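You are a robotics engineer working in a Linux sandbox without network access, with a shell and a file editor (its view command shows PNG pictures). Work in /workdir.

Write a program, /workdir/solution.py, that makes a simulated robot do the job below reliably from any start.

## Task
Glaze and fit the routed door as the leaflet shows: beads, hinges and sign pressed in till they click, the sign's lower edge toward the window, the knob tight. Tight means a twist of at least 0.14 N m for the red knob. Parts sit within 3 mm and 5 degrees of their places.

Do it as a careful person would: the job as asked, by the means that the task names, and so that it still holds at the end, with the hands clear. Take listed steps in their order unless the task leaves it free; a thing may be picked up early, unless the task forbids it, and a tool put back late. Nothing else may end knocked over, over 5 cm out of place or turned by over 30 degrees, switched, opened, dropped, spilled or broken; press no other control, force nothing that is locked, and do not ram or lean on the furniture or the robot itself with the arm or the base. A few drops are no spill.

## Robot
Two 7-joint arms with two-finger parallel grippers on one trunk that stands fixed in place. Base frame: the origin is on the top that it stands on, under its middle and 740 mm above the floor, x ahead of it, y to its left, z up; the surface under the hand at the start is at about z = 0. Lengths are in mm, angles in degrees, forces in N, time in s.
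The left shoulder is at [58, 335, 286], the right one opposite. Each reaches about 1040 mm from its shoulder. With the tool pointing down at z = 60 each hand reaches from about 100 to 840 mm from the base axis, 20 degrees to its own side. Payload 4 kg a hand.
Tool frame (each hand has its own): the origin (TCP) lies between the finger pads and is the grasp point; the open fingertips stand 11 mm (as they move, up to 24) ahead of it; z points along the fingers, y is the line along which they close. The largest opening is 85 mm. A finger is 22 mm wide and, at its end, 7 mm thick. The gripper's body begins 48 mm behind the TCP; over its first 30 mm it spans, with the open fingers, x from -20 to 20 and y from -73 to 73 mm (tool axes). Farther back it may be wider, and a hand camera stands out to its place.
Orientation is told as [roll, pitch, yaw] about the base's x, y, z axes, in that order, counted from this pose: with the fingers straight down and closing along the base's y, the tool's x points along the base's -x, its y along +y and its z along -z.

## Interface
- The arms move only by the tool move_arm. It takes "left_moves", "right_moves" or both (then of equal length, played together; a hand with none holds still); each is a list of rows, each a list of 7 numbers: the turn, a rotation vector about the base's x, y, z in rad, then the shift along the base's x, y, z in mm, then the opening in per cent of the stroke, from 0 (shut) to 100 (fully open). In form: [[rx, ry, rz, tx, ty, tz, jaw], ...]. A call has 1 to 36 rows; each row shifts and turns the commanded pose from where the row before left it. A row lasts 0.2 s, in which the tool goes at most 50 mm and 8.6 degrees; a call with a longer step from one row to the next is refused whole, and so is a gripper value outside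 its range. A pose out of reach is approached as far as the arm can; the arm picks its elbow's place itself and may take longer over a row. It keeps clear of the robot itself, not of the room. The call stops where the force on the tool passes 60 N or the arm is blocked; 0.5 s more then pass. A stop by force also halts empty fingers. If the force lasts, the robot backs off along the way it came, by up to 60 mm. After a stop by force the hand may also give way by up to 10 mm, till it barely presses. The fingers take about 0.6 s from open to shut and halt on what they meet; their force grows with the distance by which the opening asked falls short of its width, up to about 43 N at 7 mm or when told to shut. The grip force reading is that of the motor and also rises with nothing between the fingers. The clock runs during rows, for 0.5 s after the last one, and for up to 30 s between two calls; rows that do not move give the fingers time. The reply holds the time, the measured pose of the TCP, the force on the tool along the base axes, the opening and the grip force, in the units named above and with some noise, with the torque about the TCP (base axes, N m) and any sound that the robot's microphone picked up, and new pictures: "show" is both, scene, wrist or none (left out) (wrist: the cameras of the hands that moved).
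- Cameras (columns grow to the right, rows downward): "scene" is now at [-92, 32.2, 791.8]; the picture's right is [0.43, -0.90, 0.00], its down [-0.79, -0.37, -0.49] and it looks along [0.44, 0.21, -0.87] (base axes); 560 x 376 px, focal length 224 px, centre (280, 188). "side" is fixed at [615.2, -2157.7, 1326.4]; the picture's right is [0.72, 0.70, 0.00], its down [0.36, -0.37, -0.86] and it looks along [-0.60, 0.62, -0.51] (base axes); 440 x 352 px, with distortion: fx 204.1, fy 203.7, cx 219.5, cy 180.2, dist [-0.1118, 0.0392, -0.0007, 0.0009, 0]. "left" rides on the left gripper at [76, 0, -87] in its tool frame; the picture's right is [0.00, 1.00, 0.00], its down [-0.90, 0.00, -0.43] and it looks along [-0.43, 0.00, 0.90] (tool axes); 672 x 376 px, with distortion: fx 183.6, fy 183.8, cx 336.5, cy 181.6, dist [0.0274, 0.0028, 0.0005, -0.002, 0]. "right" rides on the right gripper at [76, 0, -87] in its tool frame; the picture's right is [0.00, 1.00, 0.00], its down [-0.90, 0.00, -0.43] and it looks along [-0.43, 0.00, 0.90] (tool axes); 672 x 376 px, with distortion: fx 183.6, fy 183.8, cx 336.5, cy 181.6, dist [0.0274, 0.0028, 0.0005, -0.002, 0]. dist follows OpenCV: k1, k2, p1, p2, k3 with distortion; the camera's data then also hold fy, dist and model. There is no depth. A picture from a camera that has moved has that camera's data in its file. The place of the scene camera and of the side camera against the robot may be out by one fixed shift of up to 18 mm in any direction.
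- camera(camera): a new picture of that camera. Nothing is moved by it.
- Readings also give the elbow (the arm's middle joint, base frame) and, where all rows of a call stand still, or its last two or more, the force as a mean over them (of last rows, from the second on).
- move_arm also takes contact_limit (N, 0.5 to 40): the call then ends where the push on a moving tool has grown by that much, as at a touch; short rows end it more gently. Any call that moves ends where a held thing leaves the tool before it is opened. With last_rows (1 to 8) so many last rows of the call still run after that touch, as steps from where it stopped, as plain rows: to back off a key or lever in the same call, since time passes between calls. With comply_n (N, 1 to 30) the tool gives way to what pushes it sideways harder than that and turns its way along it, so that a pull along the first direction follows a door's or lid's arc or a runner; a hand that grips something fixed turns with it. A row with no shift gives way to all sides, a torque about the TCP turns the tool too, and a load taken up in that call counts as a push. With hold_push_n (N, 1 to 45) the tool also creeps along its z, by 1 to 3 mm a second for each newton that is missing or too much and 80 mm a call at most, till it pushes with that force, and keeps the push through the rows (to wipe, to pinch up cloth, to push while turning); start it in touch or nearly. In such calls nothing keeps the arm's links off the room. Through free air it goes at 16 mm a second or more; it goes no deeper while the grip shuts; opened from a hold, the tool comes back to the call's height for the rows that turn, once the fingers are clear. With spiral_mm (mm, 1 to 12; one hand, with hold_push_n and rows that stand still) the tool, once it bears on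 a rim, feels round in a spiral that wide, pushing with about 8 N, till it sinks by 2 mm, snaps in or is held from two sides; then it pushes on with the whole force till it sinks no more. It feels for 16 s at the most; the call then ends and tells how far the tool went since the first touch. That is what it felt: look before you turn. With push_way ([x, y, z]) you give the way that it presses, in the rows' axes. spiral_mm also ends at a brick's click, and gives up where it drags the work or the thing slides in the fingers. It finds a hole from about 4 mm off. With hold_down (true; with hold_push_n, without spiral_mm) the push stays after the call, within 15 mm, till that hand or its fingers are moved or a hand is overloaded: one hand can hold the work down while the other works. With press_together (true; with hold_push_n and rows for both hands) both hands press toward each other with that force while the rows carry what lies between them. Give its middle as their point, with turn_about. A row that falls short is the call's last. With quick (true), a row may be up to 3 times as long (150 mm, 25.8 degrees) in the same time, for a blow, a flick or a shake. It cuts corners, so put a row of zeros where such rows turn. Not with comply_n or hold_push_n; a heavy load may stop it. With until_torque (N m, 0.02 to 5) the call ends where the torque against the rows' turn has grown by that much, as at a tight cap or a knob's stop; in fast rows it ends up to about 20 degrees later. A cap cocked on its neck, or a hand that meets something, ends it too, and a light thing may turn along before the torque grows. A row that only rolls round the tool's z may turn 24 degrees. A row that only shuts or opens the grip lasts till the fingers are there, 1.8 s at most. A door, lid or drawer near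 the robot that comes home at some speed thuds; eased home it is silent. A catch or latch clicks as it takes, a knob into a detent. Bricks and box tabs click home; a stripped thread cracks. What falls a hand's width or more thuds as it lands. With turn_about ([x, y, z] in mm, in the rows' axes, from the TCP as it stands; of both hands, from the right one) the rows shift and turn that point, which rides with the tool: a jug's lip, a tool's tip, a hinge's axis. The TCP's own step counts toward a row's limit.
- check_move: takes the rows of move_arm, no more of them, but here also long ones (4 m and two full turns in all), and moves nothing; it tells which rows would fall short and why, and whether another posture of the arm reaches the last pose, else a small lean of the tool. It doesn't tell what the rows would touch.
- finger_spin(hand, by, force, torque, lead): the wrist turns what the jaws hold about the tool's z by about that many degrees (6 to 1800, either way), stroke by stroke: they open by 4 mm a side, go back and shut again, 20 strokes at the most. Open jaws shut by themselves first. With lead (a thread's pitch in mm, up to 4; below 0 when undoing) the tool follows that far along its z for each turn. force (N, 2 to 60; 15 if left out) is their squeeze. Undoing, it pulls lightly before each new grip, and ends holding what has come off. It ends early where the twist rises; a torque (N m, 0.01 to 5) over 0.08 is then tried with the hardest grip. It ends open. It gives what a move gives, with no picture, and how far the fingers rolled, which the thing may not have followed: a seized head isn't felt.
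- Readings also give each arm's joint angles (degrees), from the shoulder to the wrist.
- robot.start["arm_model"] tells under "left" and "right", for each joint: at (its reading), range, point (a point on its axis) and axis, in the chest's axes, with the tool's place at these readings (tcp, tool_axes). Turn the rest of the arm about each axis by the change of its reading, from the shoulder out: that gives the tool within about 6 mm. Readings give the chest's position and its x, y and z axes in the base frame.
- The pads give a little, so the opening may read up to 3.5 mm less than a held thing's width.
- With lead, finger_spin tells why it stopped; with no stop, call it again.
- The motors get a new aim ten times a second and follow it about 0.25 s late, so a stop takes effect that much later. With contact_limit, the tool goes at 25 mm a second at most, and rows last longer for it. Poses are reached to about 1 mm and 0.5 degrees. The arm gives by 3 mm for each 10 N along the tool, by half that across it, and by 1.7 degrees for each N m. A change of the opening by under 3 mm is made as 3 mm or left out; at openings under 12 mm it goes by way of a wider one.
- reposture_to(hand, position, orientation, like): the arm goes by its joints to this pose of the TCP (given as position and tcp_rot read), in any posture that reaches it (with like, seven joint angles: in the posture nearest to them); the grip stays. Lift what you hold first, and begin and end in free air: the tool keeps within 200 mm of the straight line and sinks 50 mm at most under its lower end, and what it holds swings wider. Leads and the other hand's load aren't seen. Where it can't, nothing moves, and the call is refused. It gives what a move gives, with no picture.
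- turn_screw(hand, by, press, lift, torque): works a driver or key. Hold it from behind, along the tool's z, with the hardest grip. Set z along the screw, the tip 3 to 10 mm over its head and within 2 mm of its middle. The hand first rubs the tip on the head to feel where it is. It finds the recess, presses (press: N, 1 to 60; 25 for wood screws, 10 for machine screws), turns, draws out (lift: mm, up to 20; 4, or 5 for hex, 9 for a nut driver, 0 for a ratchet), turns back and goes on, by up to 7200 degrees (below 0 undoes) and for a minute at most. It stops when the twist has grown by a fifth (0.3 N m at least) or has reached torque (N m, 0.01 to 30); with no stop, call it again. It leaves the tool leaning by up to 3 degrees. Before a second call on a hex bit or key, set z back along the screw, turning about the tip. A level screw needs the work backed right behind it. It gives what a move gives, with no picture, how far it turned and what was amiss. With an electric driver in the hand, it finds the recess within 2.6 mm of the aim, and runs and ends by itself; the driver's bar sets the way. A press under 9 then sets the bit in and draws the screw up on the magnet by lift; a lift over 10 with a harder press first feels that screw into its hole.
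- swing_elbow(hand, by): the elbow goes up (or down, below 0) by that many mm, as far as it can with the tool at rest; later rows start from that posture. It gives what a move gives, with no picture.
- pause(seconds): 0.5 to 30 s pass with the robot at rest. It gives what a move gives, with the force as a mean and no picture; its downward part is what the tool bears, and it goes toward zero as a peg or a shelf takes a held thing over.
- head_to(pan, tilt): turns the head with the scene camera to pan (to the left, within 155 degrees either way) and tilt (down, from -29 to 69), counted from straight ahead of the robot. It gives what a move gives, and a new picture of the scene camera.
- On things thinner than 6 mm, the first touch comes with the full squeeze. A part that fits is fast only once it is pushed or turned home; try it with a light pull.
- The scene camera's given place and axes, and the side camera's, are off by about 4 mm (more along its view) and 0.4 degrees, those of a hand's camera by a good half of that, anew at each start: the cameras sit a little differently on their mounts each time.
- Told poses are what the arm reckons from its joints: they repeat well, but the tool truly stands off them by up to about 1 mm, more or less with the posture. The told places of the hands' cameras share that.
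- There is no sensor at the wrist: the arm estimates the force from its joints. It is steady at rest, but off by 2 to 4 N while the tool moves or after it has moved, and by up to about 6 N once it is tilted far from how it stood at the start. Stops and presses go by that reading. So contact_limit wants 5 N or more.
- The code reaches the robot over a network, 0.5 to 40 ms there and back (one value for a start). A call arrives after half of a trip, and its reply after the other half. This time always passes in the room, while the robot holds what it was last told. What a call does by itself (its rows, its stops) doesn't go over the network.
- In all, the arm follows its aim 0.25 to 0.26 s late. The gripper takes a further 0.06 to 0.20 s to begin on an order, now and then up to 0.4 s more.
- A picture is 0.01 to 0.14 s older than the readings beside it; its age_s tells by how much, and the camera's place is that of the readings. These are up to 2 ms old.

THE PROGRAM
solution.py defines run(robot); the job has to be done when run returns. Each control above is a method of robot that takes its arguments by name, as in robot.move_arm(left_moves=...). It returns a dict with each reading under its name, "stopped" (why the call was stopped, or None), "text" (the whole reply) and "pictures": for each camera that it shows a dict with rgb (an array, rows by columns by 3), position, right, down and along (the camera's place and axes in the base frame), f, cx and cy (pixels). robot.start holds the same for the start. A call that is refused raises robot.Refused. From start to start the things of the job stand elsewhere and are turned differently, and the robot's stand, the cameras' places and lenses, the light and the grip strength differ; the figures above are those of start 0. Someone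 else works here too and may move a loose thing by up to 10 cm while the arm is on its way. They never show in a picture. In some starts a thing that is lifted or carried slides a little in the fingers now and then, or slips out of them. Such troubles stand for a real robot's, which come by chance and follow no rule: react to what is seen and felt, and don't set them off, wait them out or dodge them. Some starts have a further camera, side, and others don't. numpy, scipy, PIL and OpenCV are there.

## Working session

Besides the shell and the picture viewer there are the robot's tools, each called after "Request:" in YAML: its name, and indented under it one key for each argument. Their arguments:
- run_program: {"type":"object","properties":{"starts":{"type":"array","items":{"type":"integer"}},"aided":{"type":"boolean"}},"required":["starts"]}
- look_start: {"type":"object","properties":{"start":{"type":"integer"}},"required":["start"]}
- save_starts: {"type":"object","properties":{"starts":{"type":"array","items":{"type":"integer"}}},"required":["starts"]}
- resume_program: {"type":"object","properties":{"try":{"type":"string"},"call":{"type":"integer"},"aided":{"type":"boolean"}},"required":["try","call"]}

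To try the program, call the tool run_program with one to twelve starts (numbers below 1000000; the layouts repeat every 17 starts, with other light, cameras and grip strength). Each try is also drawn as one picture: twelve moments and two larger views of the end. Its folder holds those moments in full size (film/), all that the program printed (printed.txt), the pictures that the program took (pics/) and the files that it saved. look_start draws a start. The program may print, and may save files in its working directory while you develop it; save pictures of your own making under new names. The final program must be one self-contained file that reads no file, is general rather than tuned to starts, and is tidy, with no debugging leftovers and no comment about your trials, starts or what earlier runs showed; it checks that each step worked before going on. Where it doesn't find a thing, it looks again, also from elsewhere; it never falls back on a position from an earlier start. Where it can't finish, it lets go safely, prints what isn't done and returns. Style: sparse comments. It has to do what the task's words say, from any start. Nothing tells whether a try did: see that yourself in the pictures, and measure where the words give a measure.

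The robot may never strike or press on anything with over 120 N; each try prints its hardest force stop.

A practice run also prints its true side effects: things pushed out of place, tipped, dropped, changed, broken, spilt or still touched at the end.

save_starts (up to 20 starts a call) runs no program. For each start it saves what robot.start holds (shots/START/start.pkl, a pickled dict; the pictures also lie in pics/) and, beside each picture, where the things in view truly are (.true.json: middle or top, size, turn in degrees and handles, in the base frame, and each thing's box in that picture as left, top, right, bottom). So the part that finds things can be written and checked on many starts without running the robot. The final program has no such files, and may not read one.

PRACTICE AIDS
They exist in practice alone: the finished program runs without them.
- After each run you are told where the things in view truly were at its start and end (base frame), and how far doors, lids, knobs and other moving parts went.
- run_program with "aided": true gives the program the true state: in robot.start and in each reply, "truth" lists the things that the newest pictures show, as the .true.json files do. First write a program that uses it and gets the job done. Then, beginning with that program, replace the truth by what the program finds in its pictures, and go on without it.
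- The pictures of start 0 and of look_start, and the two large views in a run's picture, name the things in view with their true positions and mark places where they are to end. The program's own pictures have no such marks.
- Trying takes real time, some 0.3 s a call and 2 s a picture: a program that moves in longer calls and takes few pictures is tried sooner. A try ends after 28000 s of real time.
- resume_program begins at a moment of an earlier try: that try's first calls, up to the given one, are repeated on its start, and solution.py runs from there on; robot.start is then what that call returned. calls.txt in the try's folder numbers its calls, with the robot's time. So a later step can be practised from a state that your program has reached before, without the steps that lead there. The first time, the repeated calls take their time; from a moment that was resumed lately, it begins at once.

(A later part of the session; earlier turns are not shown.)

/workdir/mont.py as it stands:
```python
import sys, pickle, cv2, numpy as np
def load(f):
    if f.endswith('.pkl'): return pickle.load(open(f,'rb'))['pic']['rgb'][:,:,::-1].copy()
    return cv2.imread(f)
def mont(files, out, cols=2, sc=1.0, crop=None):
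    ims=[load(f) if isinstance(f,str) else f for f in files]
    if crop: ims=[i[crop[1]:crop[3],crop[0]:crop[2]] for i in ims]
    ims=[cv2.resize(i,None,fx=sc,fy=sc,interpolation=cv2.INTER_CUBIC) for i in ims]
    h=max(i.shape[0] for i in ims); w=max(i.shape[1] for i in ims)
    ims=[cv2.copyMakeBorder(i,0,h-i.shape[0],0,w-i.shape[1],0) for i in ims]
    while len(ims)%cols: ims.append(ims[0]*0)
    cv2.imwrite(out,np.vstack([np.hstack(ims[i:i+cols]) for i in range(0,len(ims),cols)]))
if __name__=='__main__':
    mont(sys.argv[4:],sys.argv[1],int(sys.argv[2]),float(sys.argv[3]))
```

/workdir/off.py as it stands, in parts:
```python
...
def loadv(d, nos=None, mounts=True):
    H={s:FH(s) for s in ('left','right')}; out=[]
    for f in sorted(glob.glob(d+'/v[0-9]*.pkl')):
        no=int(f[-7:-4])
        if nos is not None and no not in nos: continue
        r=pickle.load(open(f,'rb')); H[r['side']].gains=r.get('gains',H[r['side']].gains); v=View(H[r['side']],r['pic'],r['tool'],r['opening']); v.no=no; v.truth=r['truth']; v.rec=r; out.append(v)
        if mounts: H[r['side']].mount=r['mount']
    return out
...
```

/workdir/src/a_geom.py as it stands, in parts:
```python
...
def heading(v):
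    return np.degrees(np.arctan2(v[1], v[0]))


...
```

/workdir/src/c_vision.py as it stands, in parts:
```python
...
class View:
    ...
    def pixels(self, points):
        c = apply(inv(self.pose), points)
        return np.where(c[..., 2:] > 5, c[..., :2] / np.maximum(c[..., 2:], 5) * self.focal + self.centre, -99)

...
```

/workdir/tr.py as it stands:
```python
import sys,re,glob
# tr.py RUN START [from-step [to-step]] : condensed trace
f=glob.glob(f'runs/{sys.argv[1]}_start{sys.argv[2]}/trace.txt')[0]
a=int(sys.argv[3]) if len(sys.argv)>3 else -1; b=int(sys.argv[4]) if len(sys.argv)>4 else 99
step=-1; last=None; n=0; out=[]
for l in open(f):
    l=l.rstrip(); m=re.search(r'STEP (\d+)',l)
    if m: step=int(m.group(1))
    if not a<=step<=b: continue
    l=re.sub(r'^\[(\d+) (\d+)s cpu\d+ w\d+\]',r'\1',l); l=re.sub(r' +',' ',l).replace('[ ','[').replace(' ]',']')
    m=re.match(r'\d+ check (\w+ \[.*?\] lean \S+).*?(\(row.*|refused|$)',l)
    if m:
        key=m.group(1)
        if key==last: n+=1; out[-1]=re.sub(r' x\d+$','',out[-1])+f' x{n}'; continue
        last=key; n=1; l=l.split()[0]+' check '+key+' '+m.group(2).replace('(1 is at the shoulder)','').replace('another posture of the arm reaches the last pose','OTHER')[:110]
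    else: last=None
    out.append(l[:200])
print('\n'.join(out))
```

```bash
cd /workdir; python3 tr.py 021 0 0 | cut -c1-170 | head -130
```

```text
56 STEP 0 pane
66 found pane [212.66 521.32 9.04] [0.95 -10.34 5.44] like 0.94 [11, 12, 13]
66 pick left cost 3.56 lean 15.46 offset 0 fits True
72 pregrasp 14 [-0.62 0.61 0.48 0.05 0.19 -0.45] like 0.93 0.95
75 shut 66.10 off [0.17 0.12 -0.6]
82 in hand 15 [-0. 0.01 0.97] like 0.78 0.80
82 door [-0.35 -0.36 -0.05] 0.15
83 at [-0.19 -0.17 -1.12 -0.37 0.2 0.14] stopped in row 10 (left hand): the force
83 end [0.02 -0.13 1.12 -0.2 0.39 -0.06]
91 touch 0.20
91 secure pane 0.20 False
92 STEP 1 long bead
101 found long bead [381.57 -11.19 8.51] [0. 0. -1.7] like 0.86 [16, 17, 18]
101 pick left cost 0.09 lean 0.00 offset 0 fits True
104 pregrasp 19 [-0.04 0.05 0.01 -0. -0.06 -0.01] like 0.89 0.89
107 shut 10.90 off [-0.29 -0.35 0.]
112 in hand 20 [0. 0.02 5.35] like 0.88 0.92
112 door [0.42 0.04 -0.05] 0.07
114 in 1 [-0.39 0.45 0.3 0.32 0.25 0.19]
115 wall 1.69 stopped in row 9 (left hand): the force
117 down [1.9 1.45 0.8] stopped in row 4 (left hand): the force
119 side [2.1 -0.95 1.]
120 >> heard: snap
120 end [1.86 -0.51 -0.4 0.3 0.3 0.11]
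122 STEP 2 long bead
132 found long bead [380.18 -44.11 8.51] [-0. 0. -2.16] like 0.87 [21, 22, 23]
132 pick left cost 2.25 lean 0.00 offset -16 fits True
136 pregrasp 24 [0.15 0.28 -0.12 -0. -0.15 -0.12] like 0.89 0.91
139 shut 10.90 off [0.84 0.47 0.08]
144 in hand 25 [-0. 0.02 5.96] like 0.88 0.92
144 door [1.1 1.19 0.28] 0.06
146 in 1 [-0.36 0.4 0.01 -0.01 -0.05 0.17]
147 wall -0.04 stopped in row 7 (left hand): the force
149 down [-0.19 3.2 2.12] stopped in row 3 (left hand): the force
151 >> heard: snap
151 side [-0.3 -1.8 2.42]
151 end [-0.39 -1.77 2.48 0.1 0.2 0.03]
153 STEP 3 short bead
160 swivel left 19.75 [39. 32. -35. 109. 25. 47. 54.]
161 >> left hand out of reach, approached as far as the arm can: row 1
169 found short bead [146.56 15.15 5.5] [89.33 12.87 12.87] like 0.89 [26, 27, 28]
169 pick left cost 14.78 lean 6.00 offset -34 fits False
172 pregrasp 29 [0.01 0.08 -0.09 0.01 -0.01 -0.11] like 0.96 0.95
175 shut 16.80 off [-0.09 0.02 -0.02]
175 handover [370. 0. 95.] offset 0 pitch 6.00
180 swivel left 23.34 [6. 34. -41. 135. -51. 2. 81.]
181 >> left hand out of reach, approached as far as the arm can: row 1
183 swivel left 17.24 [-1. 36. -28. 135. -100. 25. 90.]
184 >> left hand out of reach, approached as far as the arm can: row 1
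186 in hand 30 [-0. 0.01 21.22] like 0.69 0.80
197 pregrasp 32 [-0.48 -0.14 0.04 0.02 0. 0.18] like 0.00 0.00
198 TROUBLE the short bead has moved
198 set down
220 found short bead [353.36 87.2 32.5] [-0. 0. -0.1] like 0.86 [33, 34, 35]
220 pick left cost 0.10 lean 0.00 offset 0 fits True
223 pregrasp 36 [-0.34 0.28 -0.03 0.01 -0.01 0.61] like 0.75 0.74
226 shut 0.00 off [-0.08 0.08 0.07]
228 TROUBLE the grip on the short bead failed
237 found short bead [354.01 92.32 31.65] [1.69 -0.09 -0.86] like 0.88 [37, 38, 39]
237 pick left cost 0.01 lean 1.69 offset 0 fits True
240 pregrasp 40 [-2.92 -2.47 0.06 0. -0.01 0.] like 0.74 0.66
240 TROUBLE the short bead has moved
249 found short bead [354.57 92.26 32.5] [0. 0. -0.93] like 0.85 [41, 42, 43]
249 pick left cost 0.00 lean 0.00 offset 0 fits True
252 pregrasp 44 [-3.23 -2.37 -0.01 -0. -0.01 -0.11] like 0.74 0.66
252 TROUBLE the short bead has moved
261 found short bead [354.14 92.28 32.49] [-0. 0. -0.91] like 0.85 [45, 46, 47]
261 pick left cost 0.00 lean 0.00 offset 0 fits True
264 pregrasp 48 [-2.79 -2.49 -0.01 0. -0.01 -0.04] like 0.74 0.66
264 TROUBLE the short bead has moved
273 found short bead [354.45 92.32 31.43] [0.4 -0.09 -0.86] like 0.87 [49, 50, 51]
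273 pick left cost 0.00 lean 0.42 offset 0 fits True
276 pregrasp 52 [2.63 -2.62 0.07 -0. 0.05 -0.13] like 0.74 0.65
276 TROUBLE the short bead has moved
285 found short bead [354.56 92.28 32.5] [0. -0. -0.91] like 0.86 [53, 54, 55]
285 pick left cost 0.00 lean 0.00 offset 0 fits True
288 pregrasp 56 [-3.27 -2.54 -0.01 0.01 -0.01 -0.24] like 0.72 0.66
288 TROUBLE the short bead has moved
297 found short bead [353.72 92.28 32.49] [0. 0. -0.96] like 0.86 [57, 58, 59]
297 pick left cost 0.00 lean 0.00 offset 0 fits True
300 pregrasp 60 [-2.32 -2.34 -0.01 -0.01 -0. -0.34] like 0.74 0.67
300 TROUBLE the short bead has moved
305 joints left [240. 642. 300.] [-10. 12. 62. 101. -11. 74. -46.]
305 END
```

```bash
cd /workdir; cat sv.py; python3 sv.py 3 1 021_0:29,30,31,32,33,34,36,37,40
```

```text
import sys
exec(open('off.py').read())
# sv.py cols scale RUN_START:no,no ...
ims=[]
for spec in sys.argv[3:]:
    d,nos=spec.split(':'); r,s=d.split('_')
    for v in loadv(f'runs/{r}_start{s}',[int(a) for a in nos.split(',')]):
        im=v.rgb[...,::-1].copy(); cv2.putText(im,f'{s}/{v.no} {v.rec["side"][0]}',(3,16),0,.6,(0,255,255),2); ims.append(im)
mont(ims,'v/a.png',int(sys.argv[1]),float(sys.argv[2]))
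```

View /workdir/v/a.png

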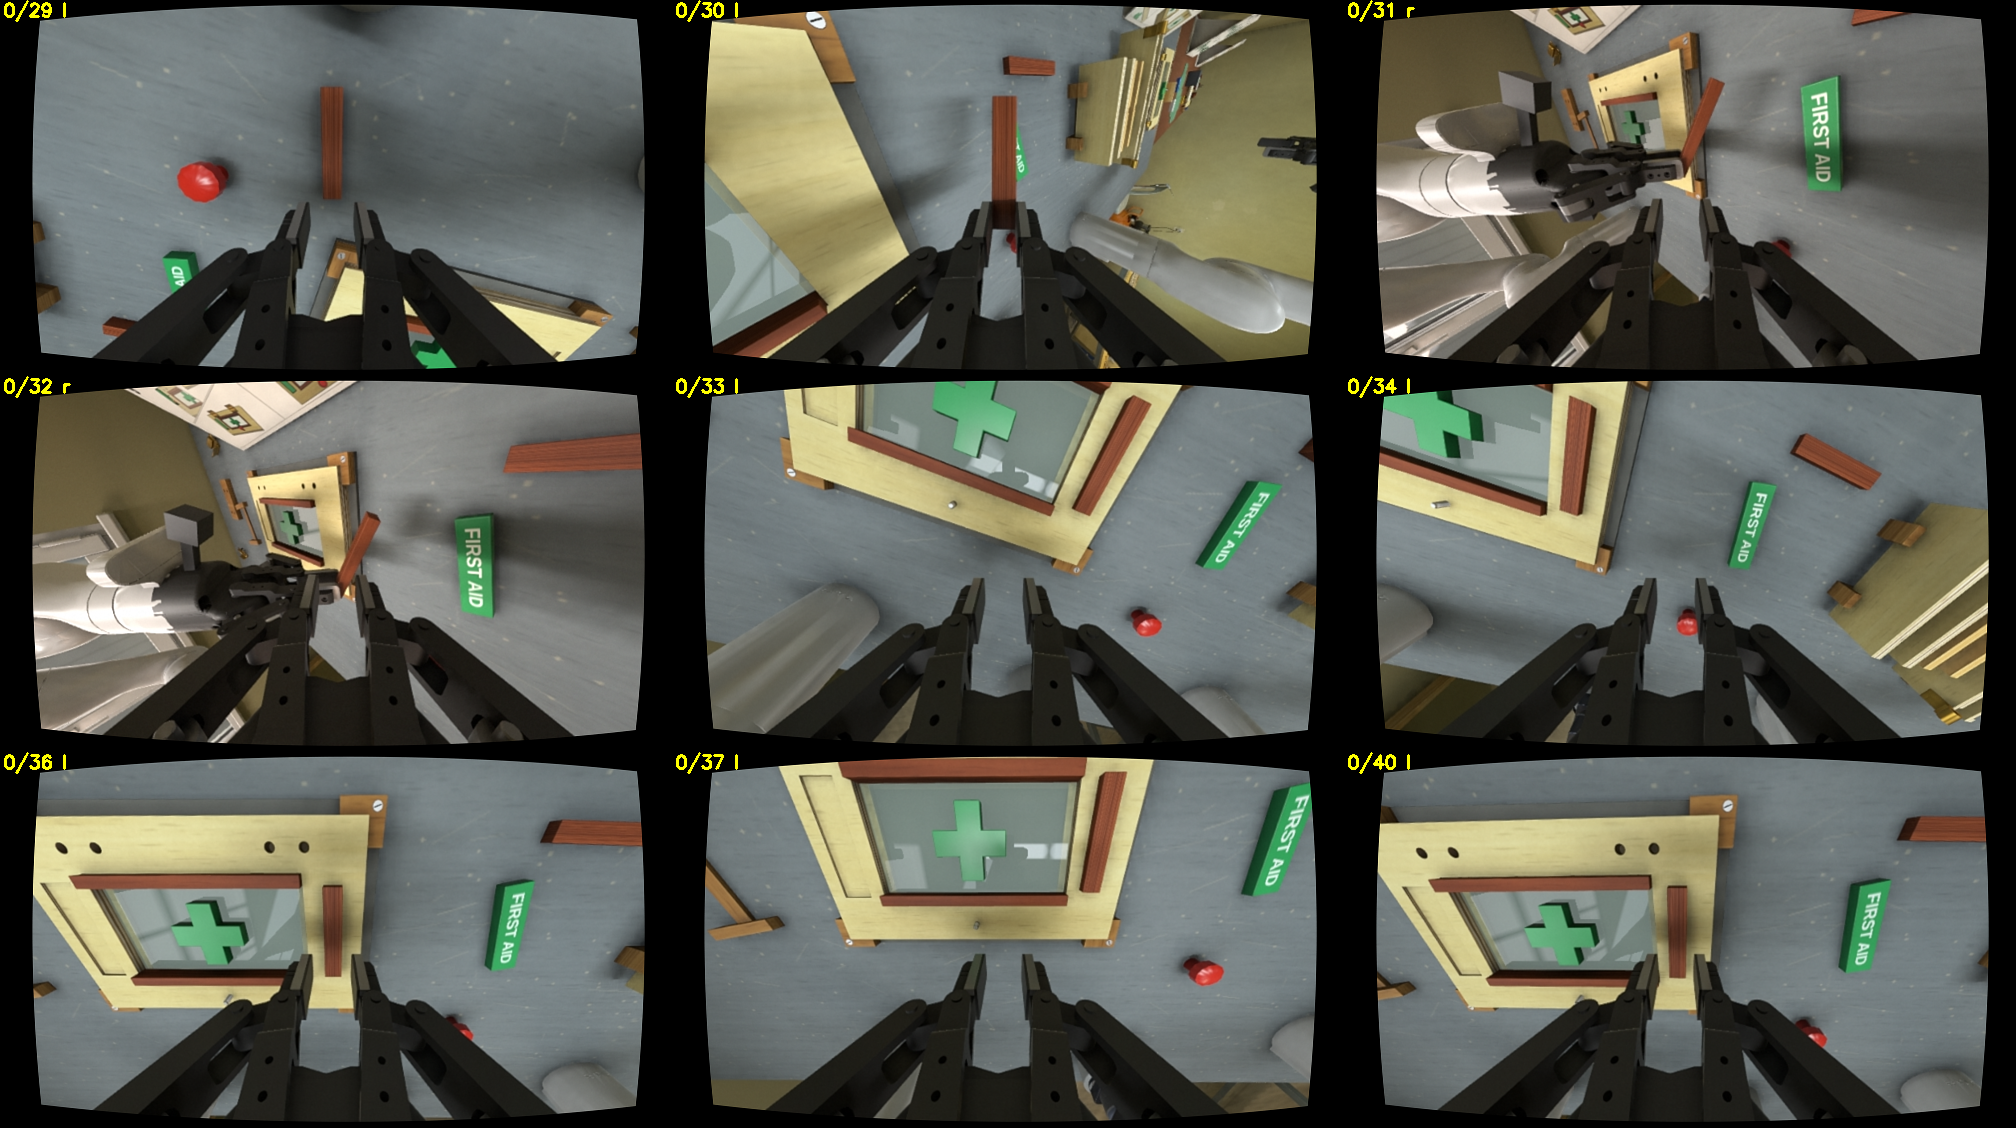

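```bash
cd /workdir; python3 tr.py 021 3 1 | grep -v "out of reach, appr" | cut -c1-150 | head -120
```

```text
112 STEP 1 long bead
121 found long bead [363.38 99.33 8.5] [-0. 0. 173.58] like 0.86 [23, 24, 25]
121 pick left cost 0.07 lean 0.00 offset 0 fits True
124 pregrasp 26 [-0.39 -0.35 0.14 -0. 0.06 0.01] like 0.90 0.89
127 shut 11.20 off [0.08 0.37 0.14]
130 swivel left 17.77 [-12. 29. -34. 123. 28. 36. 24.]
132 swivel left 16.79 [-19. 32. -30. 124. 30. 31. 57.]
134 in hand 27 [-0. 0.03 1.29] like 0.86 0.88
134 door [0.38 0.48 -0.19] 0.05
136 in 1 [0.62 -0.65 0.47 0.01 -0.05 -0.14]
137 wall 2.04 stopped in row 8 (left hand): the force
139 down [1.76 1.68 1.06] stopped in row 4 (left hand): the force
141 side [1.88 -1.22 1.36]
142 >> heard: snap
142 end [1.57 -0.74 -2.74 0.4 -0.2 0.15]
144 STEP 2 long bead
146 swivel left 18.00 [6. 34. -30. 104. 22. 48. 65.]
148 swivel left 15.50 [23. 40. -22. 87. 17. 56. 71.]
156 found long bead [355.62 0.79 8.51] [0. 0. 9.85] like 0.85 [28, 29, 30]
156 pick right cost 3.93 lean 6.00 offset 0 fits True
168 pregrasp 31 [-0.51 0.36 0.07 0.01 0.06 -0.13] like 0.87 0.89
171 shut 11.20 off [-0.39 0.5 -0.95]
174 swivel right 21.48 [60. 62. -22. 53. 20. 63. 11.]
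176 in hand 32 [0. 0.01 3.61] like 0.80 0.83
176 door [0.39 -0.5 0.36] 0.09
178 in 1 [0.46 0.15 -0.3 0.1 -0.05 0.02]
179 wall 2.50 stopped in row 9 (right hand): the force
181 down [2.31 3.15 0.89] stopped in row 6 (right hand): the force
183 side [2.31 -0.55 2.29]
184 >> heard: snap
184 end [1.03 -0.17 -1.8 0.4 0.4 -0.06]
186 STEP 3 short bead
196 found short bead [486.69 8.33 5.5] [70.16 67.9 67.9] like 0.87 [33, 34, 35]
196 pick right cost 14.31 lean 6.00 offset -34 fits False
199 pregrasp 36 [-0.14 0.18 0.02 0. 0.01 -0.02] like 0.91 0.92
202 shut 17.10 off [0.24 0.66 -0.36]
202 handover [370. 0. 95.] offset 0 pitch 6.00
205 swivel right 19.00 [7. 38. -29. 113. -9. 21. 31.]
207 swivel right 26.14 [-4. 41. -40. 123. -33. 10. 40.]
209 TROUBLE the short bead slipped out of the right hand
229 found short bead [390.21 51.06 5.5] [80.83 46.96 46.96] like 0.87 [40, 41, 42]
229 pick right cost 14.32 lean 6.00 offset -34 fits False
232 pregrasp 43 [0.2 -0.31 0.05 -0.01 -0.02 0.1] like 0.94 0.93
235 shut 16.80 off [-0.54 -0.23 0.16]
235 handover [370. 0. 95.] offset 0 pitch 6.00
239 swivel right 20.68 [-2. 38. -33. 133. -101. 19. 90.]
242 in hand 44 [-0.01 0.01 2.24] like 0.90 0.92
252 pregrasp 46 [-0.49 0.44 0.12 -0.02 0.01 -0.24] like 0.78 0.82
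255 shut 10.80 off [0.07 -1.32 0.13]
270 in hand 47 [-0. 0.01 3.67] like 0.76 0.78
270 door [-0.68 -1.18 -0.12] 0.08
272 in -1 [0.11 0.08 0.42 -0.07 -0.04 0.1]
273 wall -1.90 stopped in row 9 (left hand): the force
275 down [-1.5 2.48 2.94] stopped in row 9 (left hand): the force
277 side [-1.4 -2.42 3.14]
278 >> heard: snap
278 end [-2.04 -2.02 -2.67 0.2 0.3 0.12]
280 STEP 4 short bead
290 found short bead [278.49 -76.64 5.5] [87.62 24.2 24.2] like 0.89 [48, 49, 50]
290 pick right cost 15.78 lean 6.00 offset 34 fits False
295 swivel left 16.35 [-8. 13. 66. 100. -12. 75. 16.]
302 pregrasp 51 [-0.72 0.96 -0.02 0.02 0.01 -0.15] like 0.86 0.93
305 shut 17.10 off [-0.72 0.47 -0.14]
305 handover [370. 0. 95.] offset 0 pitch 6.00
308 swivel right 30.03 [-8. 40. -47. 137. 20. -6. -36.]
311 in hand 52 [-0. 0.02 2.53] like 0.87 0.90
321 pregrasp 54 [-0.22 -1.58 0.06 -0.3 -0.01 -2.49] like 0.66 0.88
324 shut 10.80 off [0.13 -0.33 0.6]
336 swivel left 15.19 [45. 27. 36. 125. -34. 42. 14.]
339 in hand 55 [-0. 0.01 1.95] like 0.79 0.80
339 door [1.31 2.19 -0.06] 0.09
341 in 1 [-0.19 -0.13 0.05 -0.04 0.16 -0.16]
342 wall 0.81 stopped in row 9 (left hand): the force
344 down [0.7 2.23 0.08] stopped in row 11 (left hand): the force
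346 side [0.81 -2.17 0.28]
347 end [1.42 -2.23 -2.92 -0.1 0.2 0.17]
354 touch -0.60
356 secure short bead -0.70 False
361 swivel left 15.77 [92. 16. 60. 136. -23. 38. -94.]
365 swivel left 20.04 [57. 31. 40. 108. -26. 50. -84.]
370 found short bead [349.12 219.58 24.58] [-0.81 -0.28 -0.07] like 0.81 [56, 57, 58]
376 touch -0.20
378 secure short bead -0.30 False
379 pick left cost 0.00 lean 0.86 offset 0 fits True
382 pregrasp 59 [-0.01 -0.03 -0.02 -0. 0. 0.31] like 0.81 0.81
385 shut 11.20 off [-0.22 0.73 -0.38]
389 in hand 60 [-0. 0. 0.88] like 0.86 0.86
389 door [-0.19 -2.04 -0.03] 0.10
391 in 1 [0.53 -0.06 -0.5 -0.03 0.06 -0.19]
392 wall -0.29 stopped in row 7 (left hand): the force
394 down [-0.81 2.25 -0.02] stopped in row 11 (left hand): the force
396 side [-0.6 -0.45 0.38] stopped in row 7 (left hand): the force
397 end [-0.12 -0.2 -1.72 0.1 -0.4 -0.]
404 touch -0.40
406 secure short bead -0.40 False
418 found short bead [347.83 219.56 24.66] [-1.24 -0.26 -0.02] like 0.82 [61, 62, 63]
424 touch -0.40
426 secure short bead -0.40 False
427 pick left cost 0.01 lean 1.27 offset 0 fits True
430 pregrasp 64 [0.08 -0.19 -0.03 -0. -0. 0.15] like 0.80 0.81
433 shut 10.80 off [0.5 -0.12 0.12]
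437 in hand 65 [0. 0. 2.49] like 0.83 0.87
437 door [0.05 -0.06 0.03] 0.09
439 in -1 [-0.92 -0.01 0.49 -0.19 -0.06 -0.07]
440 TROUBLE the short bead did not go in
440 set down
473 swivel left 20.66 [-21. 18. 61. 96. -17. 75. -95.]
477 swivel left 22.13 [-20. 29. 43. 77. -19. 82. -103.]
479 swivel left 18.29 [-24. 39. 28. 56. -17. 89. -112.]
506 swivel left 17.46 [34. 36. -24. 61. 14. 86. -114.]
517 swivel left 18.00 [-24. 38. 28. 57. -17. 88. -112.]
519 TROUBLE no short bead was found
537 swivel left 15.41 [38. 26. -27. 78. 12. 78. -132.]
604 TROUBLE no short bead was found
623 swivel left 15.70 [35. 36. -21. 61. 12. 85. -113.]
633 swivel left 18.35 [-24. 28. 37. 77. -17. 81. -106.]
668 TROUBLE no short bead was found
707 swivel left 17.18 [-25. 39. 27. 56. -16. 89. -113.]
727 swivel left 15.77 [37. 27. -28. 77. 12. 79. -133.]
744 TROUBLE no short bead was found
```

```bash
cd /workdir; python3 tr.py 021 1 3 | grep -v "out of reach, appr\|swivel" | cut -c1-150 | head -70; echo; python3 tr.py 021 15 1 | grep -v "out of reach, appr\|swivel" | cut -c1-190 | head -70
```

```text
180 STEP 3 short bead
190 found short bead [469.51 0.34 5.5] [64.89 75.72 75.72] like 0.90 [26, 27, 28]
190 pick right cost 18.01 lean 6.00 offset -34 fits False
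200 pregrasp 29 [-0.16 -0.02 0.06 0.04 -0.01 0.17] like 0.91 0.92
203 shut 0.00 off [0.13 0.94 -0.18]
205 TROUBLE the grip on the short bead failed
224 found short bead [399.05 -26.88 5.5] [61.42 80.31 80.31] like 0.90 [33, 34, 35]
224 pick right cost 17.45 lean 0.00 offset -34 fits False
230 pregrasp 36 [-0.21 0.08 -0.03 -0. -0.04 -0.02] like 0.92 0.92
233 shut 16.70 off [0.43 0.42 -0.43]
233 handover [370. -70. 95.] offset 0 pitch 12.00
241 in hand 37 [-0. -0.01 0.98] like 0.91 0.91
251 pregrasp 39 [-1.03 -0.21 0.17 -0.11 -0.05 -0.63] like 0.86 0.88
254 shut 10.80 off [0.6 0.59 -1.18]
268 in hand 40 [-0. 0. 0.89] like 0.76 0.77
268 door [-0.59 -0.26 0.08] 0.14
270 in -1 [0.56 0.52 0.65 -0.04 -0.14 0.16]
271 wall -1.07 stopped in row 9 (left hand): the force
273 down [-0.98 2.52 0.47] stopped in row 11 (left hand): the force
275 side [-1.08 -0.68 0.87] stopped in row 6 (left hand): the force
276 end [-1.19 -0.28 -1.62 0. -0.2 0.03]
283 touch -1.06
285 secure short bead -1.26 False
308 found short bead [244.06 -37.62 5.5] [87.62 24.2 24.2] like 0.86 [44, 45, 46]
308 pick right cost 18.21 lean 0.00 offset -34 fits False
319 pregrasp 47 [0.19 -0.31 0.17 0. 0.01 -0.01] like 0.95 0.94
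322 shut 17.30 off [0.02 -0.67 -0.23]
322 handover [370. -70. 95.] offset 0 pitch 12.00
328 in hand 48 [0. 0.03 1.29] like 0.93 0.93
339 pregrasp 50 [0.46 -0.05 -0.26 -0.06 -0.03 -0.43] like 0.89 0.88
342 shut 10.80 off [0.52 0.06 -0.6]
356 in hand 51 [-0. 0. 0.92] like 0.73 0.74
356 door [0.18 0.52 -0.] 0.11
358 in -1 [-1.8 -0.16 -4.75 -0.09 0.06 -0.22] stopped in row 5 (left hand): the force
359 TROUBLE the short bead did not go in
359 set down
446 found short bead [247.84 395.08 22.25] [-19.37 -1.92 0.67] like 0.79 [71, 72, 73]
446 TROUBLE the short bead could not be reached
533 TROUBLE no short bead was found
579 found short bead [244.42 397.16 23.56] [-7.4 0.23 0.1] like 0.78 [104, 105, 106]
579 TROUBLE the short bead could not be reached
677 TROUBLE no short bead was found
773 TROUBLE no short bead was found
874 found short bead [243.16 397.09 23.75] [-7.74 0.49 0.02] like 0.79 [177, 178, 179]
874 TROUBLE the short bead could not be reached
877 END

97 STEP 1 long bead
114 found long bead [164.48 317.48 5.5] [83.39 40.04 40.04] like 0.90 [19, 20, 21]
114 pick right cost 19.05 lean 0.00 offset 56 fits False
124 pregrasp 22 [0.23 -0.29 0.04 -0.01 -0.06 0.01] like 0.94 0.94
127 shut 16.90 off [0.07 -0.3 0.44]
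127 handover [300. 70. 95.] offset 0 pitch 0.00
135 in hand 23 [-0. -0.01 -3.73] like 0.96 0.94
145 pregrasp 25 [0.2 0.87 0.01 0. 0.17 0.] like 0.82 0.89
148 shut 10.90 off [0.51 -0.21 0.]
157 joints right [280. -109. 190.] [-11. 27. -75. 119. -149. -58. 175.]
164 in hand 26 [-0. 0.02 -0.32] like 0.86 0.85
164 door [-0.57 -0.4 0.05] 0.08
166 in 1 [-0.25 0.35 0.42 -0.29 0.05 -0.17]
167 wall 1.01 stopped in row 7 (left hand): the force
169 down [0.99 1.3 1.5] stopped in row 4 (left hand): the force
171 side [1.27 -1.81 1.5]
172 >> heard: snap
172 end [0.63 -1.46 -2.5 0. 0. -0.13]
174 STEP 2 long bead
176 >> the right upper arm leant on something, up to 63 N
176 >> hardest press of base, trunk or arm so far: 60 N
176 TROUBLE the right hand was stopped: stopped in row 3 (right hand): the arm was blocked (upper arm on something outside); the commanded pose is now the measured one
178 >> the right upper arm leant on something, up to 35 N
178 >> hardest press of base, trunk or arm so far: 60 N
178 TROUBLE the right hand was stopped: stopped in row 4 (right hand): the arm was blocked; the commanded pose is now the measured one
180 >> hardest press of base, trunk or arm so far: 60 N
181 >> hardest press of base, trunk or arm so far: 60 N
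181 joints right [154. 19. 300.] [19. 32. -88. 97. -148. -83. 174.]
183 >> hardest press of base, trunk or arm so far: 60 N
184 >> hardest press of base, trunk or arm so far: 60 N
185 >> hardest press of base, trunk or arm so far: 60 N
186 >> hardest press of base, trunk or arm so far: 60 N
188 >> hardest press of base, trunk or arm so far: 60 N
189 >> hardest press of base, trunk or arm so far: 60 N
190 >> hardest press of base, trunk or arm so far: 60 N
192 >> hardest press of base, trunk or arm so far: 60 N
193 >> hardest press of base, trunk or arm so far: 60 N
194 >> hardest press of base, trunk or arm so far: 60 N
195 >> hardest press of base, trunk or arm so far: 60 N
195 joints left [208. -96. 122.] [43. 56. -67. 93. 58. 83. 57.]
196 >> hardest press of base, trunk or arm so far: 60 N
197 check right [280.4 -109.6 190.] lean 0.00 (row 4: the arm would meet the other arm; short by 36.0 mm and 5.0 degrees; OTHER) x3
200 check right [315.53 -74.47 300.] lean 0.00 (row 2: the arm would meet the other arm; short by 32.0 mm and 5.0 degrees; OTHER) x4
205 >> hardest press of base, trunk or arm so far: 60 N
206 >> hardest press of base, trunk or arm so far: 60 N
207 >> hardest press of base, trunk or arm so far: 60 N
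209 >> hardest press of base, trunk or arm so far: 60 N
210 >> hardest press of base, trunk or arm so far: 60 N
211 >> hardest press of base, trunk or arm so far: 60 N
212 >> hardest press of base, trunk or arm so far: 60 N
214 >> the right upper arm leant on something, up to 61 N
214 >> hardest press of base, trunk or arm so far: 60 N
214 TROUBLE the right hand was stopped: stopped in row 5 (right hand): the arm was blocked (upper arm on something outside); the commanded pose is now the measured one
216 >> hardest press of base, trunk or arm so far: 60 N
217 >> hardest press of base, trunk or arm so far: 60 N
218 >> hardest press of base, trunk or arm so far: 60 N
219 check right [205.28 265.64 293.] lean 0.00 (row 8: joint 6, 7 at its end ; short by 5.0 mm and 0.0 degrees; OTHER) x4
223 check right [220.29 271.1 293.] lean 0.00 (row 6: joint 6, 7 at its end ; short by 16.0 mm and 1.0 degrees; OTHER) x4
228 >> hardest press of base, trunk or arm so far: 60 N
229 >> hardest press of base, trunk or arm so far: 60 N
230 >> hardest press of base, trunk or arm so far: 60 N
231 >> hardest press of base, trunk or arm so far: 60 N
232 >> hardest press of base, trunk or arm so far: 60 N
234 >> hardest press of base, trunk or arm so far: 60 N
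235 >> hardest press of base, trunk or arm so far: 60 N
236 >> hardest press of base, trunk or arm so far: 60 N
238 >> hardest press of base, trunk or arm so far: 60 N
239 >> hardest press of base, trunk or arm so far: 60 N
240 >> hardest press of base, trunk or arm so far: 60 N
241 >> hardest press of base, trunk or arm so far: 60 N
```

```bash
cd /workdir; cat > t12.py <<'E'
from off import *
ims=[]
for run,nos,c in (('3',(33,34,35,36),(487,8,5.5)),('3',(48,49,50,51),(278.5,-76.6,5.5)),('1',(33,34,35,36),(399,-27,5.5)),('0',(26,27,28,29),(146.5,15,5.5))):
    for no in nos:
        v=loadv(f'runs/021_start{run}',[no])[0]; u=v.pixels(np.array([c],float))[0].round().astype(int); im=np.pad(v.rgb[...,::-1],((70,70),(70,70),(0,0)))[u[1]+10:u[1]+130,u[0]+10:u[0]+130]
        im=cv2.resize(np.clip(im*1.4,0,255).astype(np.uint8),None,fx=4,fy=4,interpolation=cv2.INTER_CUBIC); cv2.putText(im,f'{run}/{no}',(3,16),0,.6,(0,255,255),2); ims.append(im)
mont(ims,'v/a.png',4,.8)
E
python3 t12.py; python3 - <<'E'
import pickle,json,glob
st=pickle.load(open('/workdir/shots/0/start.pkl','rb')); print(st['arm_model']['left']); print(st['arm_model']['right']['axis'])
for s in (3,1):
  seen=set()
  for f in glob.glob(f'/workdir/shots/{s}/pics/*.true.json'):
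    for t in json.load(open(f))['things']:
        if 'bead' in t['name'] and str(t['centre']) not in seen: seen.add(str(t['centre'])); print(s,t)
E
```

```text
{'at': [-18.85, 23.99, 27.43, 78.77, -11.02, 79.77, -133.85], 'range': [[-175.0, 175.0], [-126.0, 126.0], [-175.0, 175.0], [2.0, 145.0], [-175.0, 175.0], [-117.0, 117.0], [-175.0, 175.0]], 'point': [[60.0, 330.0, -128.3], [58.3, 335.1, 0.0], [137.1, 368.8, 192.2], [222.5, 391.9, 383.3], [368.9, 535.4, 345.4], [441.3, 610.5, 326.7], [441.7, 610.5, 159.3]], 'axis': [[0.0, 0.0, -1.0], [-0.3231, 0.9464, 0.0], [0.3847, 0.1313, 0.9136], [-0.685, 0.7041, 0.1873], [0.6817, 0.7101, -0.1761], [-0.7215, 0.6924, -0.001], [0.0018, 0.0004, -1.0]], 'slides': [False, False, False, False, False, False, False], 'tcp': [441.9, 610.5, 17.2], 'tool_axes': [[-1.0, -0.0005, -0.0018], [-0.0005, 1.0, 0.0004], [0.0018, 0.0004, -1.0]]}
[[0.0, 0.0, 1.0], [-0.7908, 0.6121, 0.0], [-0.2591, -0.3348, -0.906], [-0.749, 0.6618, -0.0304], [-0.6535, -0.7304, 0.1985], [-0.7451, 0.6669, 0.0011], [0.0006, -0.001, 1.0]]
3 {'name': 'long glazing bead', 'centre': [364.0, 99.0, 9.0], 'size': [189.0, 11.0, 17.0], 'yaw': -6.0, 'tilt': 0, 'foot_top_z': [0.0, 17.0]}
3 {'name': 'long glazing bead', 'centre': [356.0, 1.0, 9.0], 'size': [189.0, 11.0, 17.0], 'yaw': 10.0, 'tilt': 0, 'foot_top_z': [0.0, 17.0]}
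3 {'name': 'short glazing bead', 'centre': [279.0, -77.0, 6.0], 'size': [11.0, 92.0, 17.0], 'yaw': 121.0, 'tilt': 90, 'foot_top_z': [0.0, 11.0]}
3 {'name': 'short glazing bead', 'centre': [488.0, 8.0, 6.0], 'size': [11.0, 92.0, 17.0], 'yaw': -2.0, 'tilt': 90, 'foot_top_z': [0.0, 11.0]}
1 {'name': 'long glazing bead', 'centre': [246.0, 120.0, 9.0], 'size': [189.0, 11.0, 17.0], 'yaw': 2.0, 'tilt': 0, 'foot_top_z': [0.0, 17.0], 'box': [344, 184, 362, 189]}
1 {'name': 'long glazing bead', 'centre': [289.0, 61.0, 9.0], 'size': [189.0, 11.0, 17.0], 'yaw': -2.0, 'tilt': 0, 'foot_top_z': [0.0, 17.0], 'box': [348, 186, 366, 191]}
1 {'name': 'short glazing bead', 'centre': [470.0, 0.0, 6.0], 'size': [11.0, 92.0, 17.0], 'yaw': -171.0, 'tilt': 90, 'foot_top_z': [0.0, 11.0]}
1 {'name': 'short glazing bead', 'centre': [245.0, -38.0, 6.0], 'size': [11.0, 92.0, 17.0], 'yaw': -59.0, 'tilt': 90, 'foot_top_z': [0.0, 11.0]}
```

View /workdir/v/a.png

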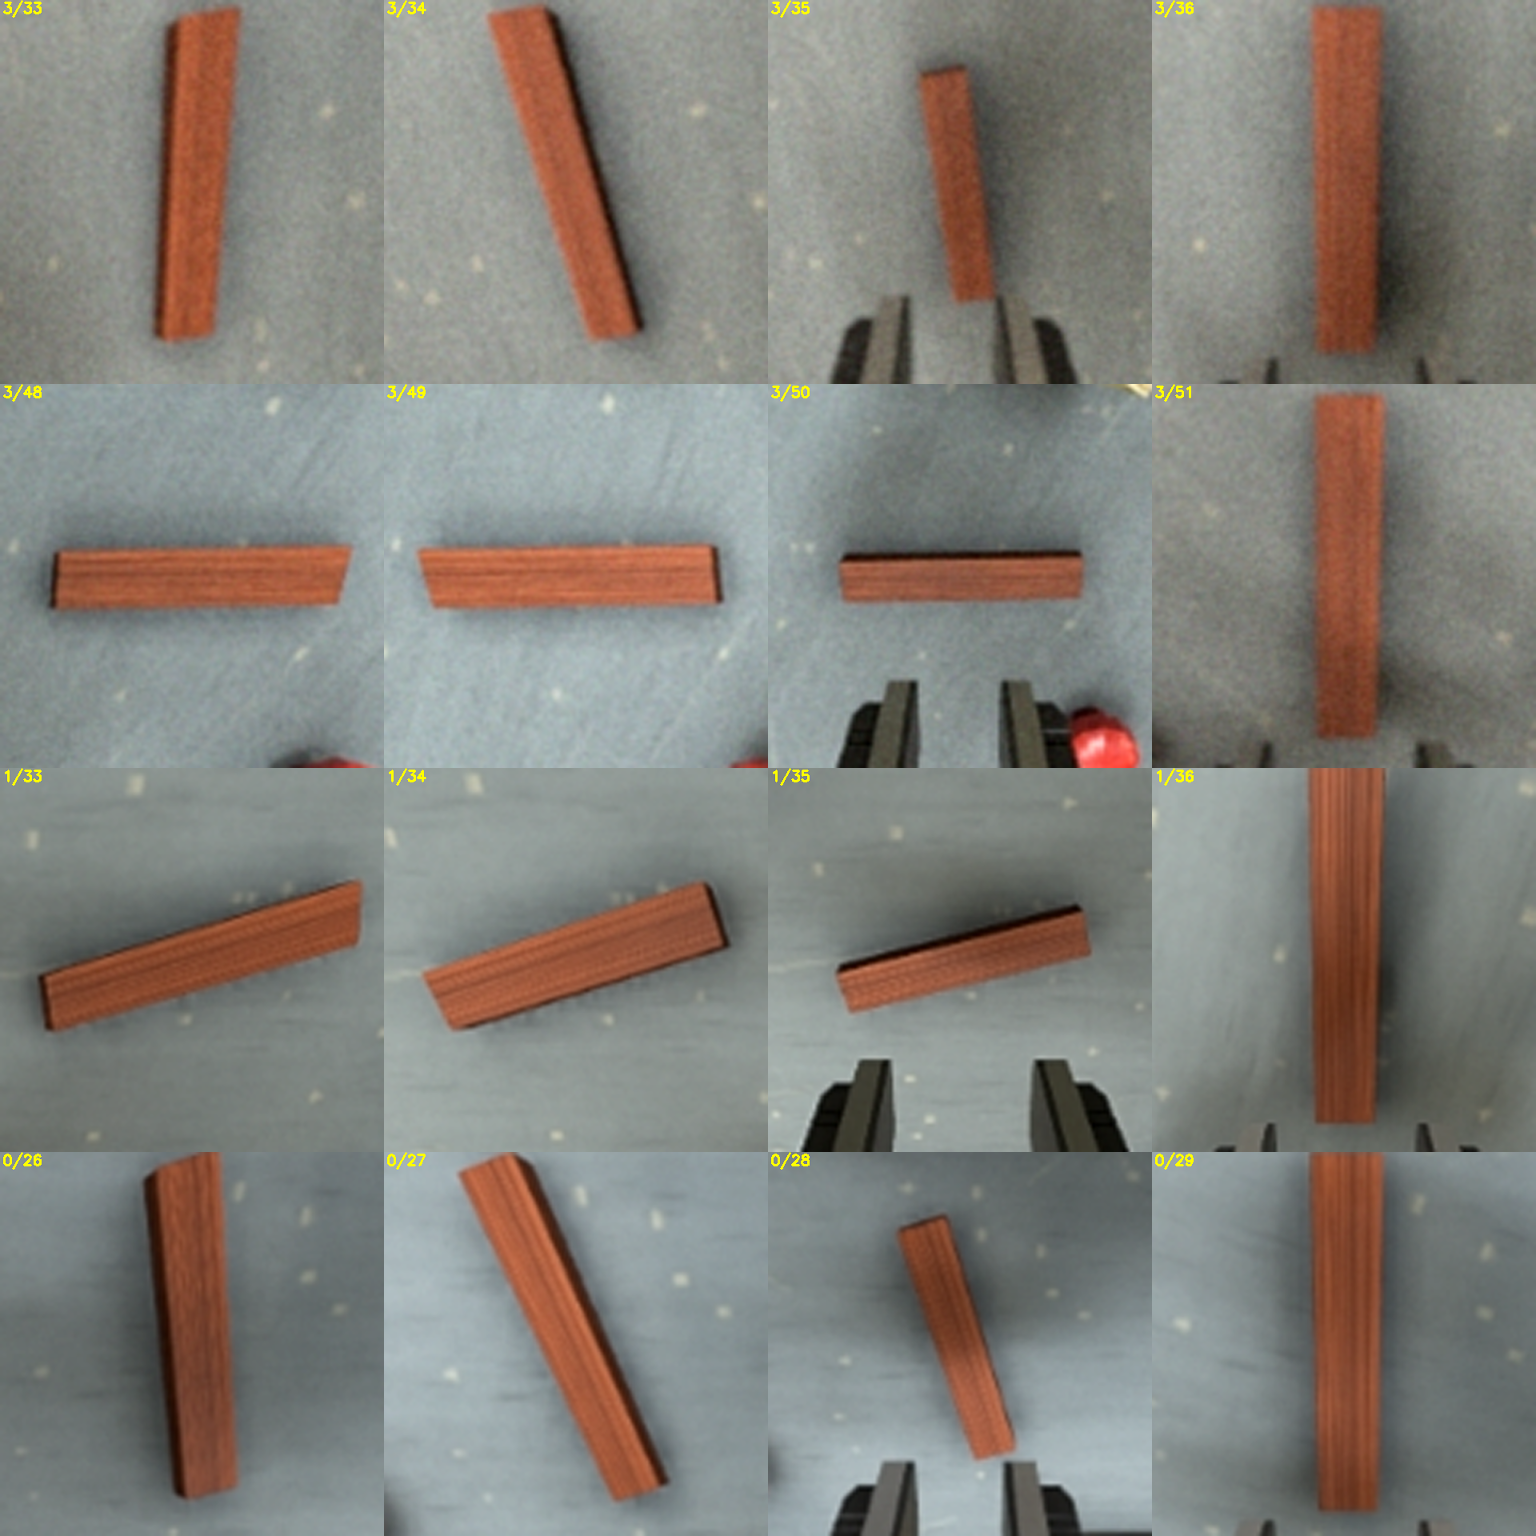

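```bash
cd /workdir; for r in 018 019 021; do for d in runs/${r}_start*; do echo "== $d"; grep -h -E "STEP [1-4]|found (long|short)|handover|heard: snap|secure [ls]|slipped|in hand|pregrasp" $d/trace.txt | sed -E 's/^\[[^]]*\] //; s/ +/ /g; s/like.*//; s/(in hand [0-9]+).*/\1/; s/(pregrasp [0-9]+).*/\1/; s/handover.*/HO/; s/found (long|short) bead//; s/>> heard: //;s/\.[0-9]+//g' | tr '\n' ';' | sed 's/STEP/\nSTEP/g' | grep HO | cut -c1-420; done; done
```

```text
== runs/018_start0
== runs/018_start1
== runs/018_start15
== runs/018_start2
== runs/018_start3
== runs/018_start6
== runs/019_start0
STEP 3 short bead; [146 15 5 ] [89 12 12] ;pregrasp 33;HO;in hand 34;pregrasp 36;TROUBLE found no way on with the part in hand;TROUBLE found no way on with the part in hand;
== runs/019_start1
== runs/019_start15
STEP 1 long bead; [164 317 5 ] [83 40 40] ;pregrasp 19;HO;in hand 20;pregrasp 22;in hand 23; snap;
STEP 2 long bead; [145 13 8 ] [ 0. -0. 145] ;pregrasp 27;TROUBLE the long bead slipped out of the left hand; [169 47 8] [ 21 106 122] ;pregrasp 31;HO;in hand 32;HO;in hand 33;HO;in hand 34;HO;in hand 35;HO;in hand 36;HO;in hand 37;pregrasp 39;in hand 40; snap;secure long bead -0 True;
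STEP 3 short bead; [ 67 -133 5 ] [ 33 107 107] ;pregrasp 44;HO;in hand 45;pregrasp 47;in hand 48; snap;
== runs/019_start2
STEP 3 short bead; [ 461 -170 5 ] [89 12 12] ;pregrasp 36;HO;in hand 37;pregrasp 39;in hand 40;
== runs/019_start3
STEP 3 short bead; [486 8 5 ] [70 68 68] ;pregrasp 36;HO;in hand 37;pregrasp 39;TROUBLE the short bead slipped out of the right hand; [299 87 5 ] [ 6 124 124] ;pregrasp 46;HO;in hand 47;pregrasp 49;in hand 50; snap;
STEP 4 short bead; [278 -76 5 ] [87 24 24] ;pregrasp 54;HO;in hand 55;pregrasp 57;in hand 58;secure short bead 9 False; [349 221 33] [ -0 -10 -0] ;pregrasp 62;in hand 63;in hand 64;secure short bead 9 False; [348 220 32 ] [ -0 -11 0] ;pregrasp 68;in hand 69;secure short bead 9 False; [350 219 32] [ -0 -11 -0] ;pregrasp 73;in hand 74;secure short bead 9 False; [358 219 33] [-18 2 178] ;pregrasp 78;in hand 79;
== runs/019_start6
STEP 3 short bead; [ 378 -125 5 ] [57 84 84] ;pregrasp 48;HO;in hand 49;pregrasp 51;in hand 52;
== runs/021_start0
STEP 3 short bead; [146 15 5 ] [89 12 12] ;pregrasp 29;HO;in hand 30;pregrasp 32; [353 87 32 ] [-0. 0. -0] ;pregrasp 36; [354 92 31] [ 1 -0 -0] ;pregrasp 40; [354 92 32 ] [ 0. 0. -0] ;pregrasp 44; [354 92 32] [-0. 0. -0] ;pregrasp 48; [354 92 31] [ 0 -0 -0] ;pregrasp 52; [354 92 32 ] [ 0. -0. -0] ;pregrasp 56; [353 92 32] [ 0. 0. -0] ;pregrasp 60;
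== runs/021_start1
STEP 3 short bead; [469 0 5 ] [64 75 75] ;pregrasp 29; [399 -26 5 ] [61 80 80] ;pregrasp 36;HO;in hand 37;pregrasp 39;in hand 40;secure short bead -1 False; [244 -37 5 ] [87 24 24 ] ;pregrasp 47;HO;in hand 48;pregrasp 50;in hand 51; [247 395 22] [-19 -1 0] ; [244 397 23] [-7 0 0 ] ; [243 397 23] [-7 0 0] ;
== runs/021_start15
STEP 1 long bead; [164 317 5 ] [83 40 40] ;pregrasp 22;HO;in hand 23;pregrasp 25;in hand 26; snap;
STEP 3 short bead; [ 67 -133 5] [ 33 107 107] ;pregrasp 45;HO;HO;HO;HO;HO;in hand 46;pregrasp 48;in hand 49; snap;
STEP 4 short bead; [ 306 -206 5 ] [ 22 115 115 ] ;pregrasp 69;HO;HO;HO;HO;HO;HO;HO;HO;TROUBLE found no way on with the part in hand;HO;HO;HO;HO;HO;HO;HO;HO;TROUBLE found no way on with the part in hand;HO;HO;HO;HO;HO;HO;HO;HO;
== runs/021_start3
STEP 3 short bead; [486 8 5 ] [70 67 67 ] ;pregrasp 36;HO;TROUBLE the short bead slipped out of the right hand; [390 51 5 ] [80 46 46] ;pregrasp 43;HO;in hand 44;pregrasp 46;in hand 47; snap;
STEP 4 short bead; [278 -76 5 ] [87 24 24 ] ;pregrasp 51;HO;in hand 52;pregrasp 54;in hand 55;secure short bead -0 False; [349 219 24] [-0 -0 -0] ;secure short bead -0 False;pregrasp 59;in hand 60;secure short bead -0 False; [347 219 24] [-1 -0 -0] ;secure short bead -0 False;pregrasp 64;in hand 65;
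```

```bash
cd /workdir; cat > t12.py <<'E'
from off import *
# run, giver pregrasp view, giver in-hand view, taker pregrasp view, truth yaw, outcome
for run,a,b,c,yaw,out in (('019_start15',19,20,22,51,'snap long'),('021_start15',22,23,25,51,'snap long'),('019_start15',44,45,47,None,'snap'),('021_start15',45,46,48,None,'snap'),
     ('019_start2',36,37,39,None,'?'),('019_start3',54,55,57,121,'rim'),('019_start6',48,49,51,None,'?'),('021_start1',36,37,39,-165,'none'),('021_start3',51,52,54,121,'none'),('021_start3',43,44,46,None,'snap'),('019_start3',46,47,49,None,'snap')):
    A,B,C=[loadv('runs/'+run,[n])[0] for n in (a,b,c)]
    up=A.tool[:3,:3]@B.tool[:3,:3].T@-C.tool[:3,2]
    print(run,a,'up face heading at pick',round(heading(up)),'truth yaw',yaw,out)
E
python3 t12.py; python3 tr.py 019 2 3 | head -20 | tail -9| cut -c1-140;  python3 tr.py 019 6 3 | head -20| tail -9 | cut -c1-140; python3 - <<'E'
import json,glob
for s in (15,2,6):
  seen=set()
  for f in glob.glob(f'/workdir/shots/{s}/pics/*.true.json'):
    for t in json.load(open(f))['things']:
        if 'bead' in t['name'] and str(t['centre']) not in seen: seen.add(str(t['centre'])); print(s,t['centre'],t['size'],t['yaw'],t['tilt'])
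E
```

```text
019_start15 19 up face heading at pick -38 truth yaw 51 snap long
021_start15 22 up face heading at pick -39 truth yaw 51 snap long
019_start15 44 up face heading at pick -125 truth yaw None snap
021_start15 45 up face heading at pick -125 truth yaw None snap
019_start2 36 up face heading at pick 100 truth yaw None ?
019_start3 54 up face heading at pick 121 truth yaw 121 rim
019_start6 48 up face heading at pick -164 truth yaw None ?
021_start1 36 up face heading at pick -177 truth yaw -165 none
021_start3 51 up face heading at pick 115 truth yaw 121 none
021_start3 43 up face heading at pick 144 truth yaw None snap
019_start3 46 up face heading at pick 77 truth yaw None snap
169 at [-0.25 1.48 -0.47 -0. -0.2 -0.31] stopped in row 12 (left hand): the force
169 at [-0.25 1.48 -0.47 -0. -0.2 -0.31] stopped in row 12 (left hand): the force
172 >> the left tool went since the first touch: [0.7, -4.0, -0.3]
172 at [-1.65 3.94 -2.28 -0.3 0. -0.34]
172 at [-1.65 3.94 -2.28 -0.3 0. -0.34]
175 at [-0.44 2.01 -2.69 0.4 0.2 0.53] stopped in row 12 (left hand): the force
175 at [-0.44 2.01 -2.69 0.4 0.2 0.53] stopped in row 12 (left hand): the force
182 touch -0.30
185 END
353 at [-0.42 1.2 -0.82 0.2 0.1 -0.15] stopped in row 12 (left hand): the force
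353 at [-0.42 1.2 -0.82 0.2 0.1 -0.15] stopped in row 12 (left hand): the force
356 >> the left tool went since the first touch: [2.2, 1.8, -0.1]
356 at [-2.53 -1.14 -2.01 0.1 -0.3 0.34] stopped in row 3 (left hand): it sank an
356 at [-2.53 -1.14 -2.01 0.1 -0.3 0.34] stopped in row 3 (left hand): it sank an
359 at [-0.73 0.21 -2.11 0. -0.1 0.03] stopped in row 11 (left hand): the force
359 at [-0.73 0.21 -2.11 0. -0.1 0.03] stopped in row 11 (left hand): the force
366 touch -0.50
369 joints left [200. 573. 300.] [28. -19. 69. 112. 18. 76. -24.]
15 [146.0, 14.0, 9.0] [189.0, 11.0, 17.0] -34.0 0
15 [165.0, 318.0, 6.0] [189.0, 11.0, 17.0] 51.0 90
15 [306.0, -206.0, 6.0] [11.0, 92.0, 17.0] 68.0 90
2 [395.0, 0.0, 9.0] [189.0, 11.0, 17.0] -4.0 0
2 [390.0, -36.0, 9.0] [189.0, 11.0, 17.0] 0.0 0
2 [214.0, -143.0, 6.0] [11.0, 92.0, 17.0] -158.0 90
2 [460.0, -171.0, 6.0] [11.0, 92.0, 17.0] 106.0 90
6 [371.0, 20.0, 9.0] [189.0, 11.0, 17.0] -1.0 0
6 [360.0, -34.0, 9.0] [189.0, 11.0, 17.0] -8.0 0
6 [377.0, -126.0, 6.0] [11.0, 92.0, 17.0] -158.0 90
6 [599.0, -99.0, 6.0] [11.0, 92.0, 17.0] -102.0 90
```

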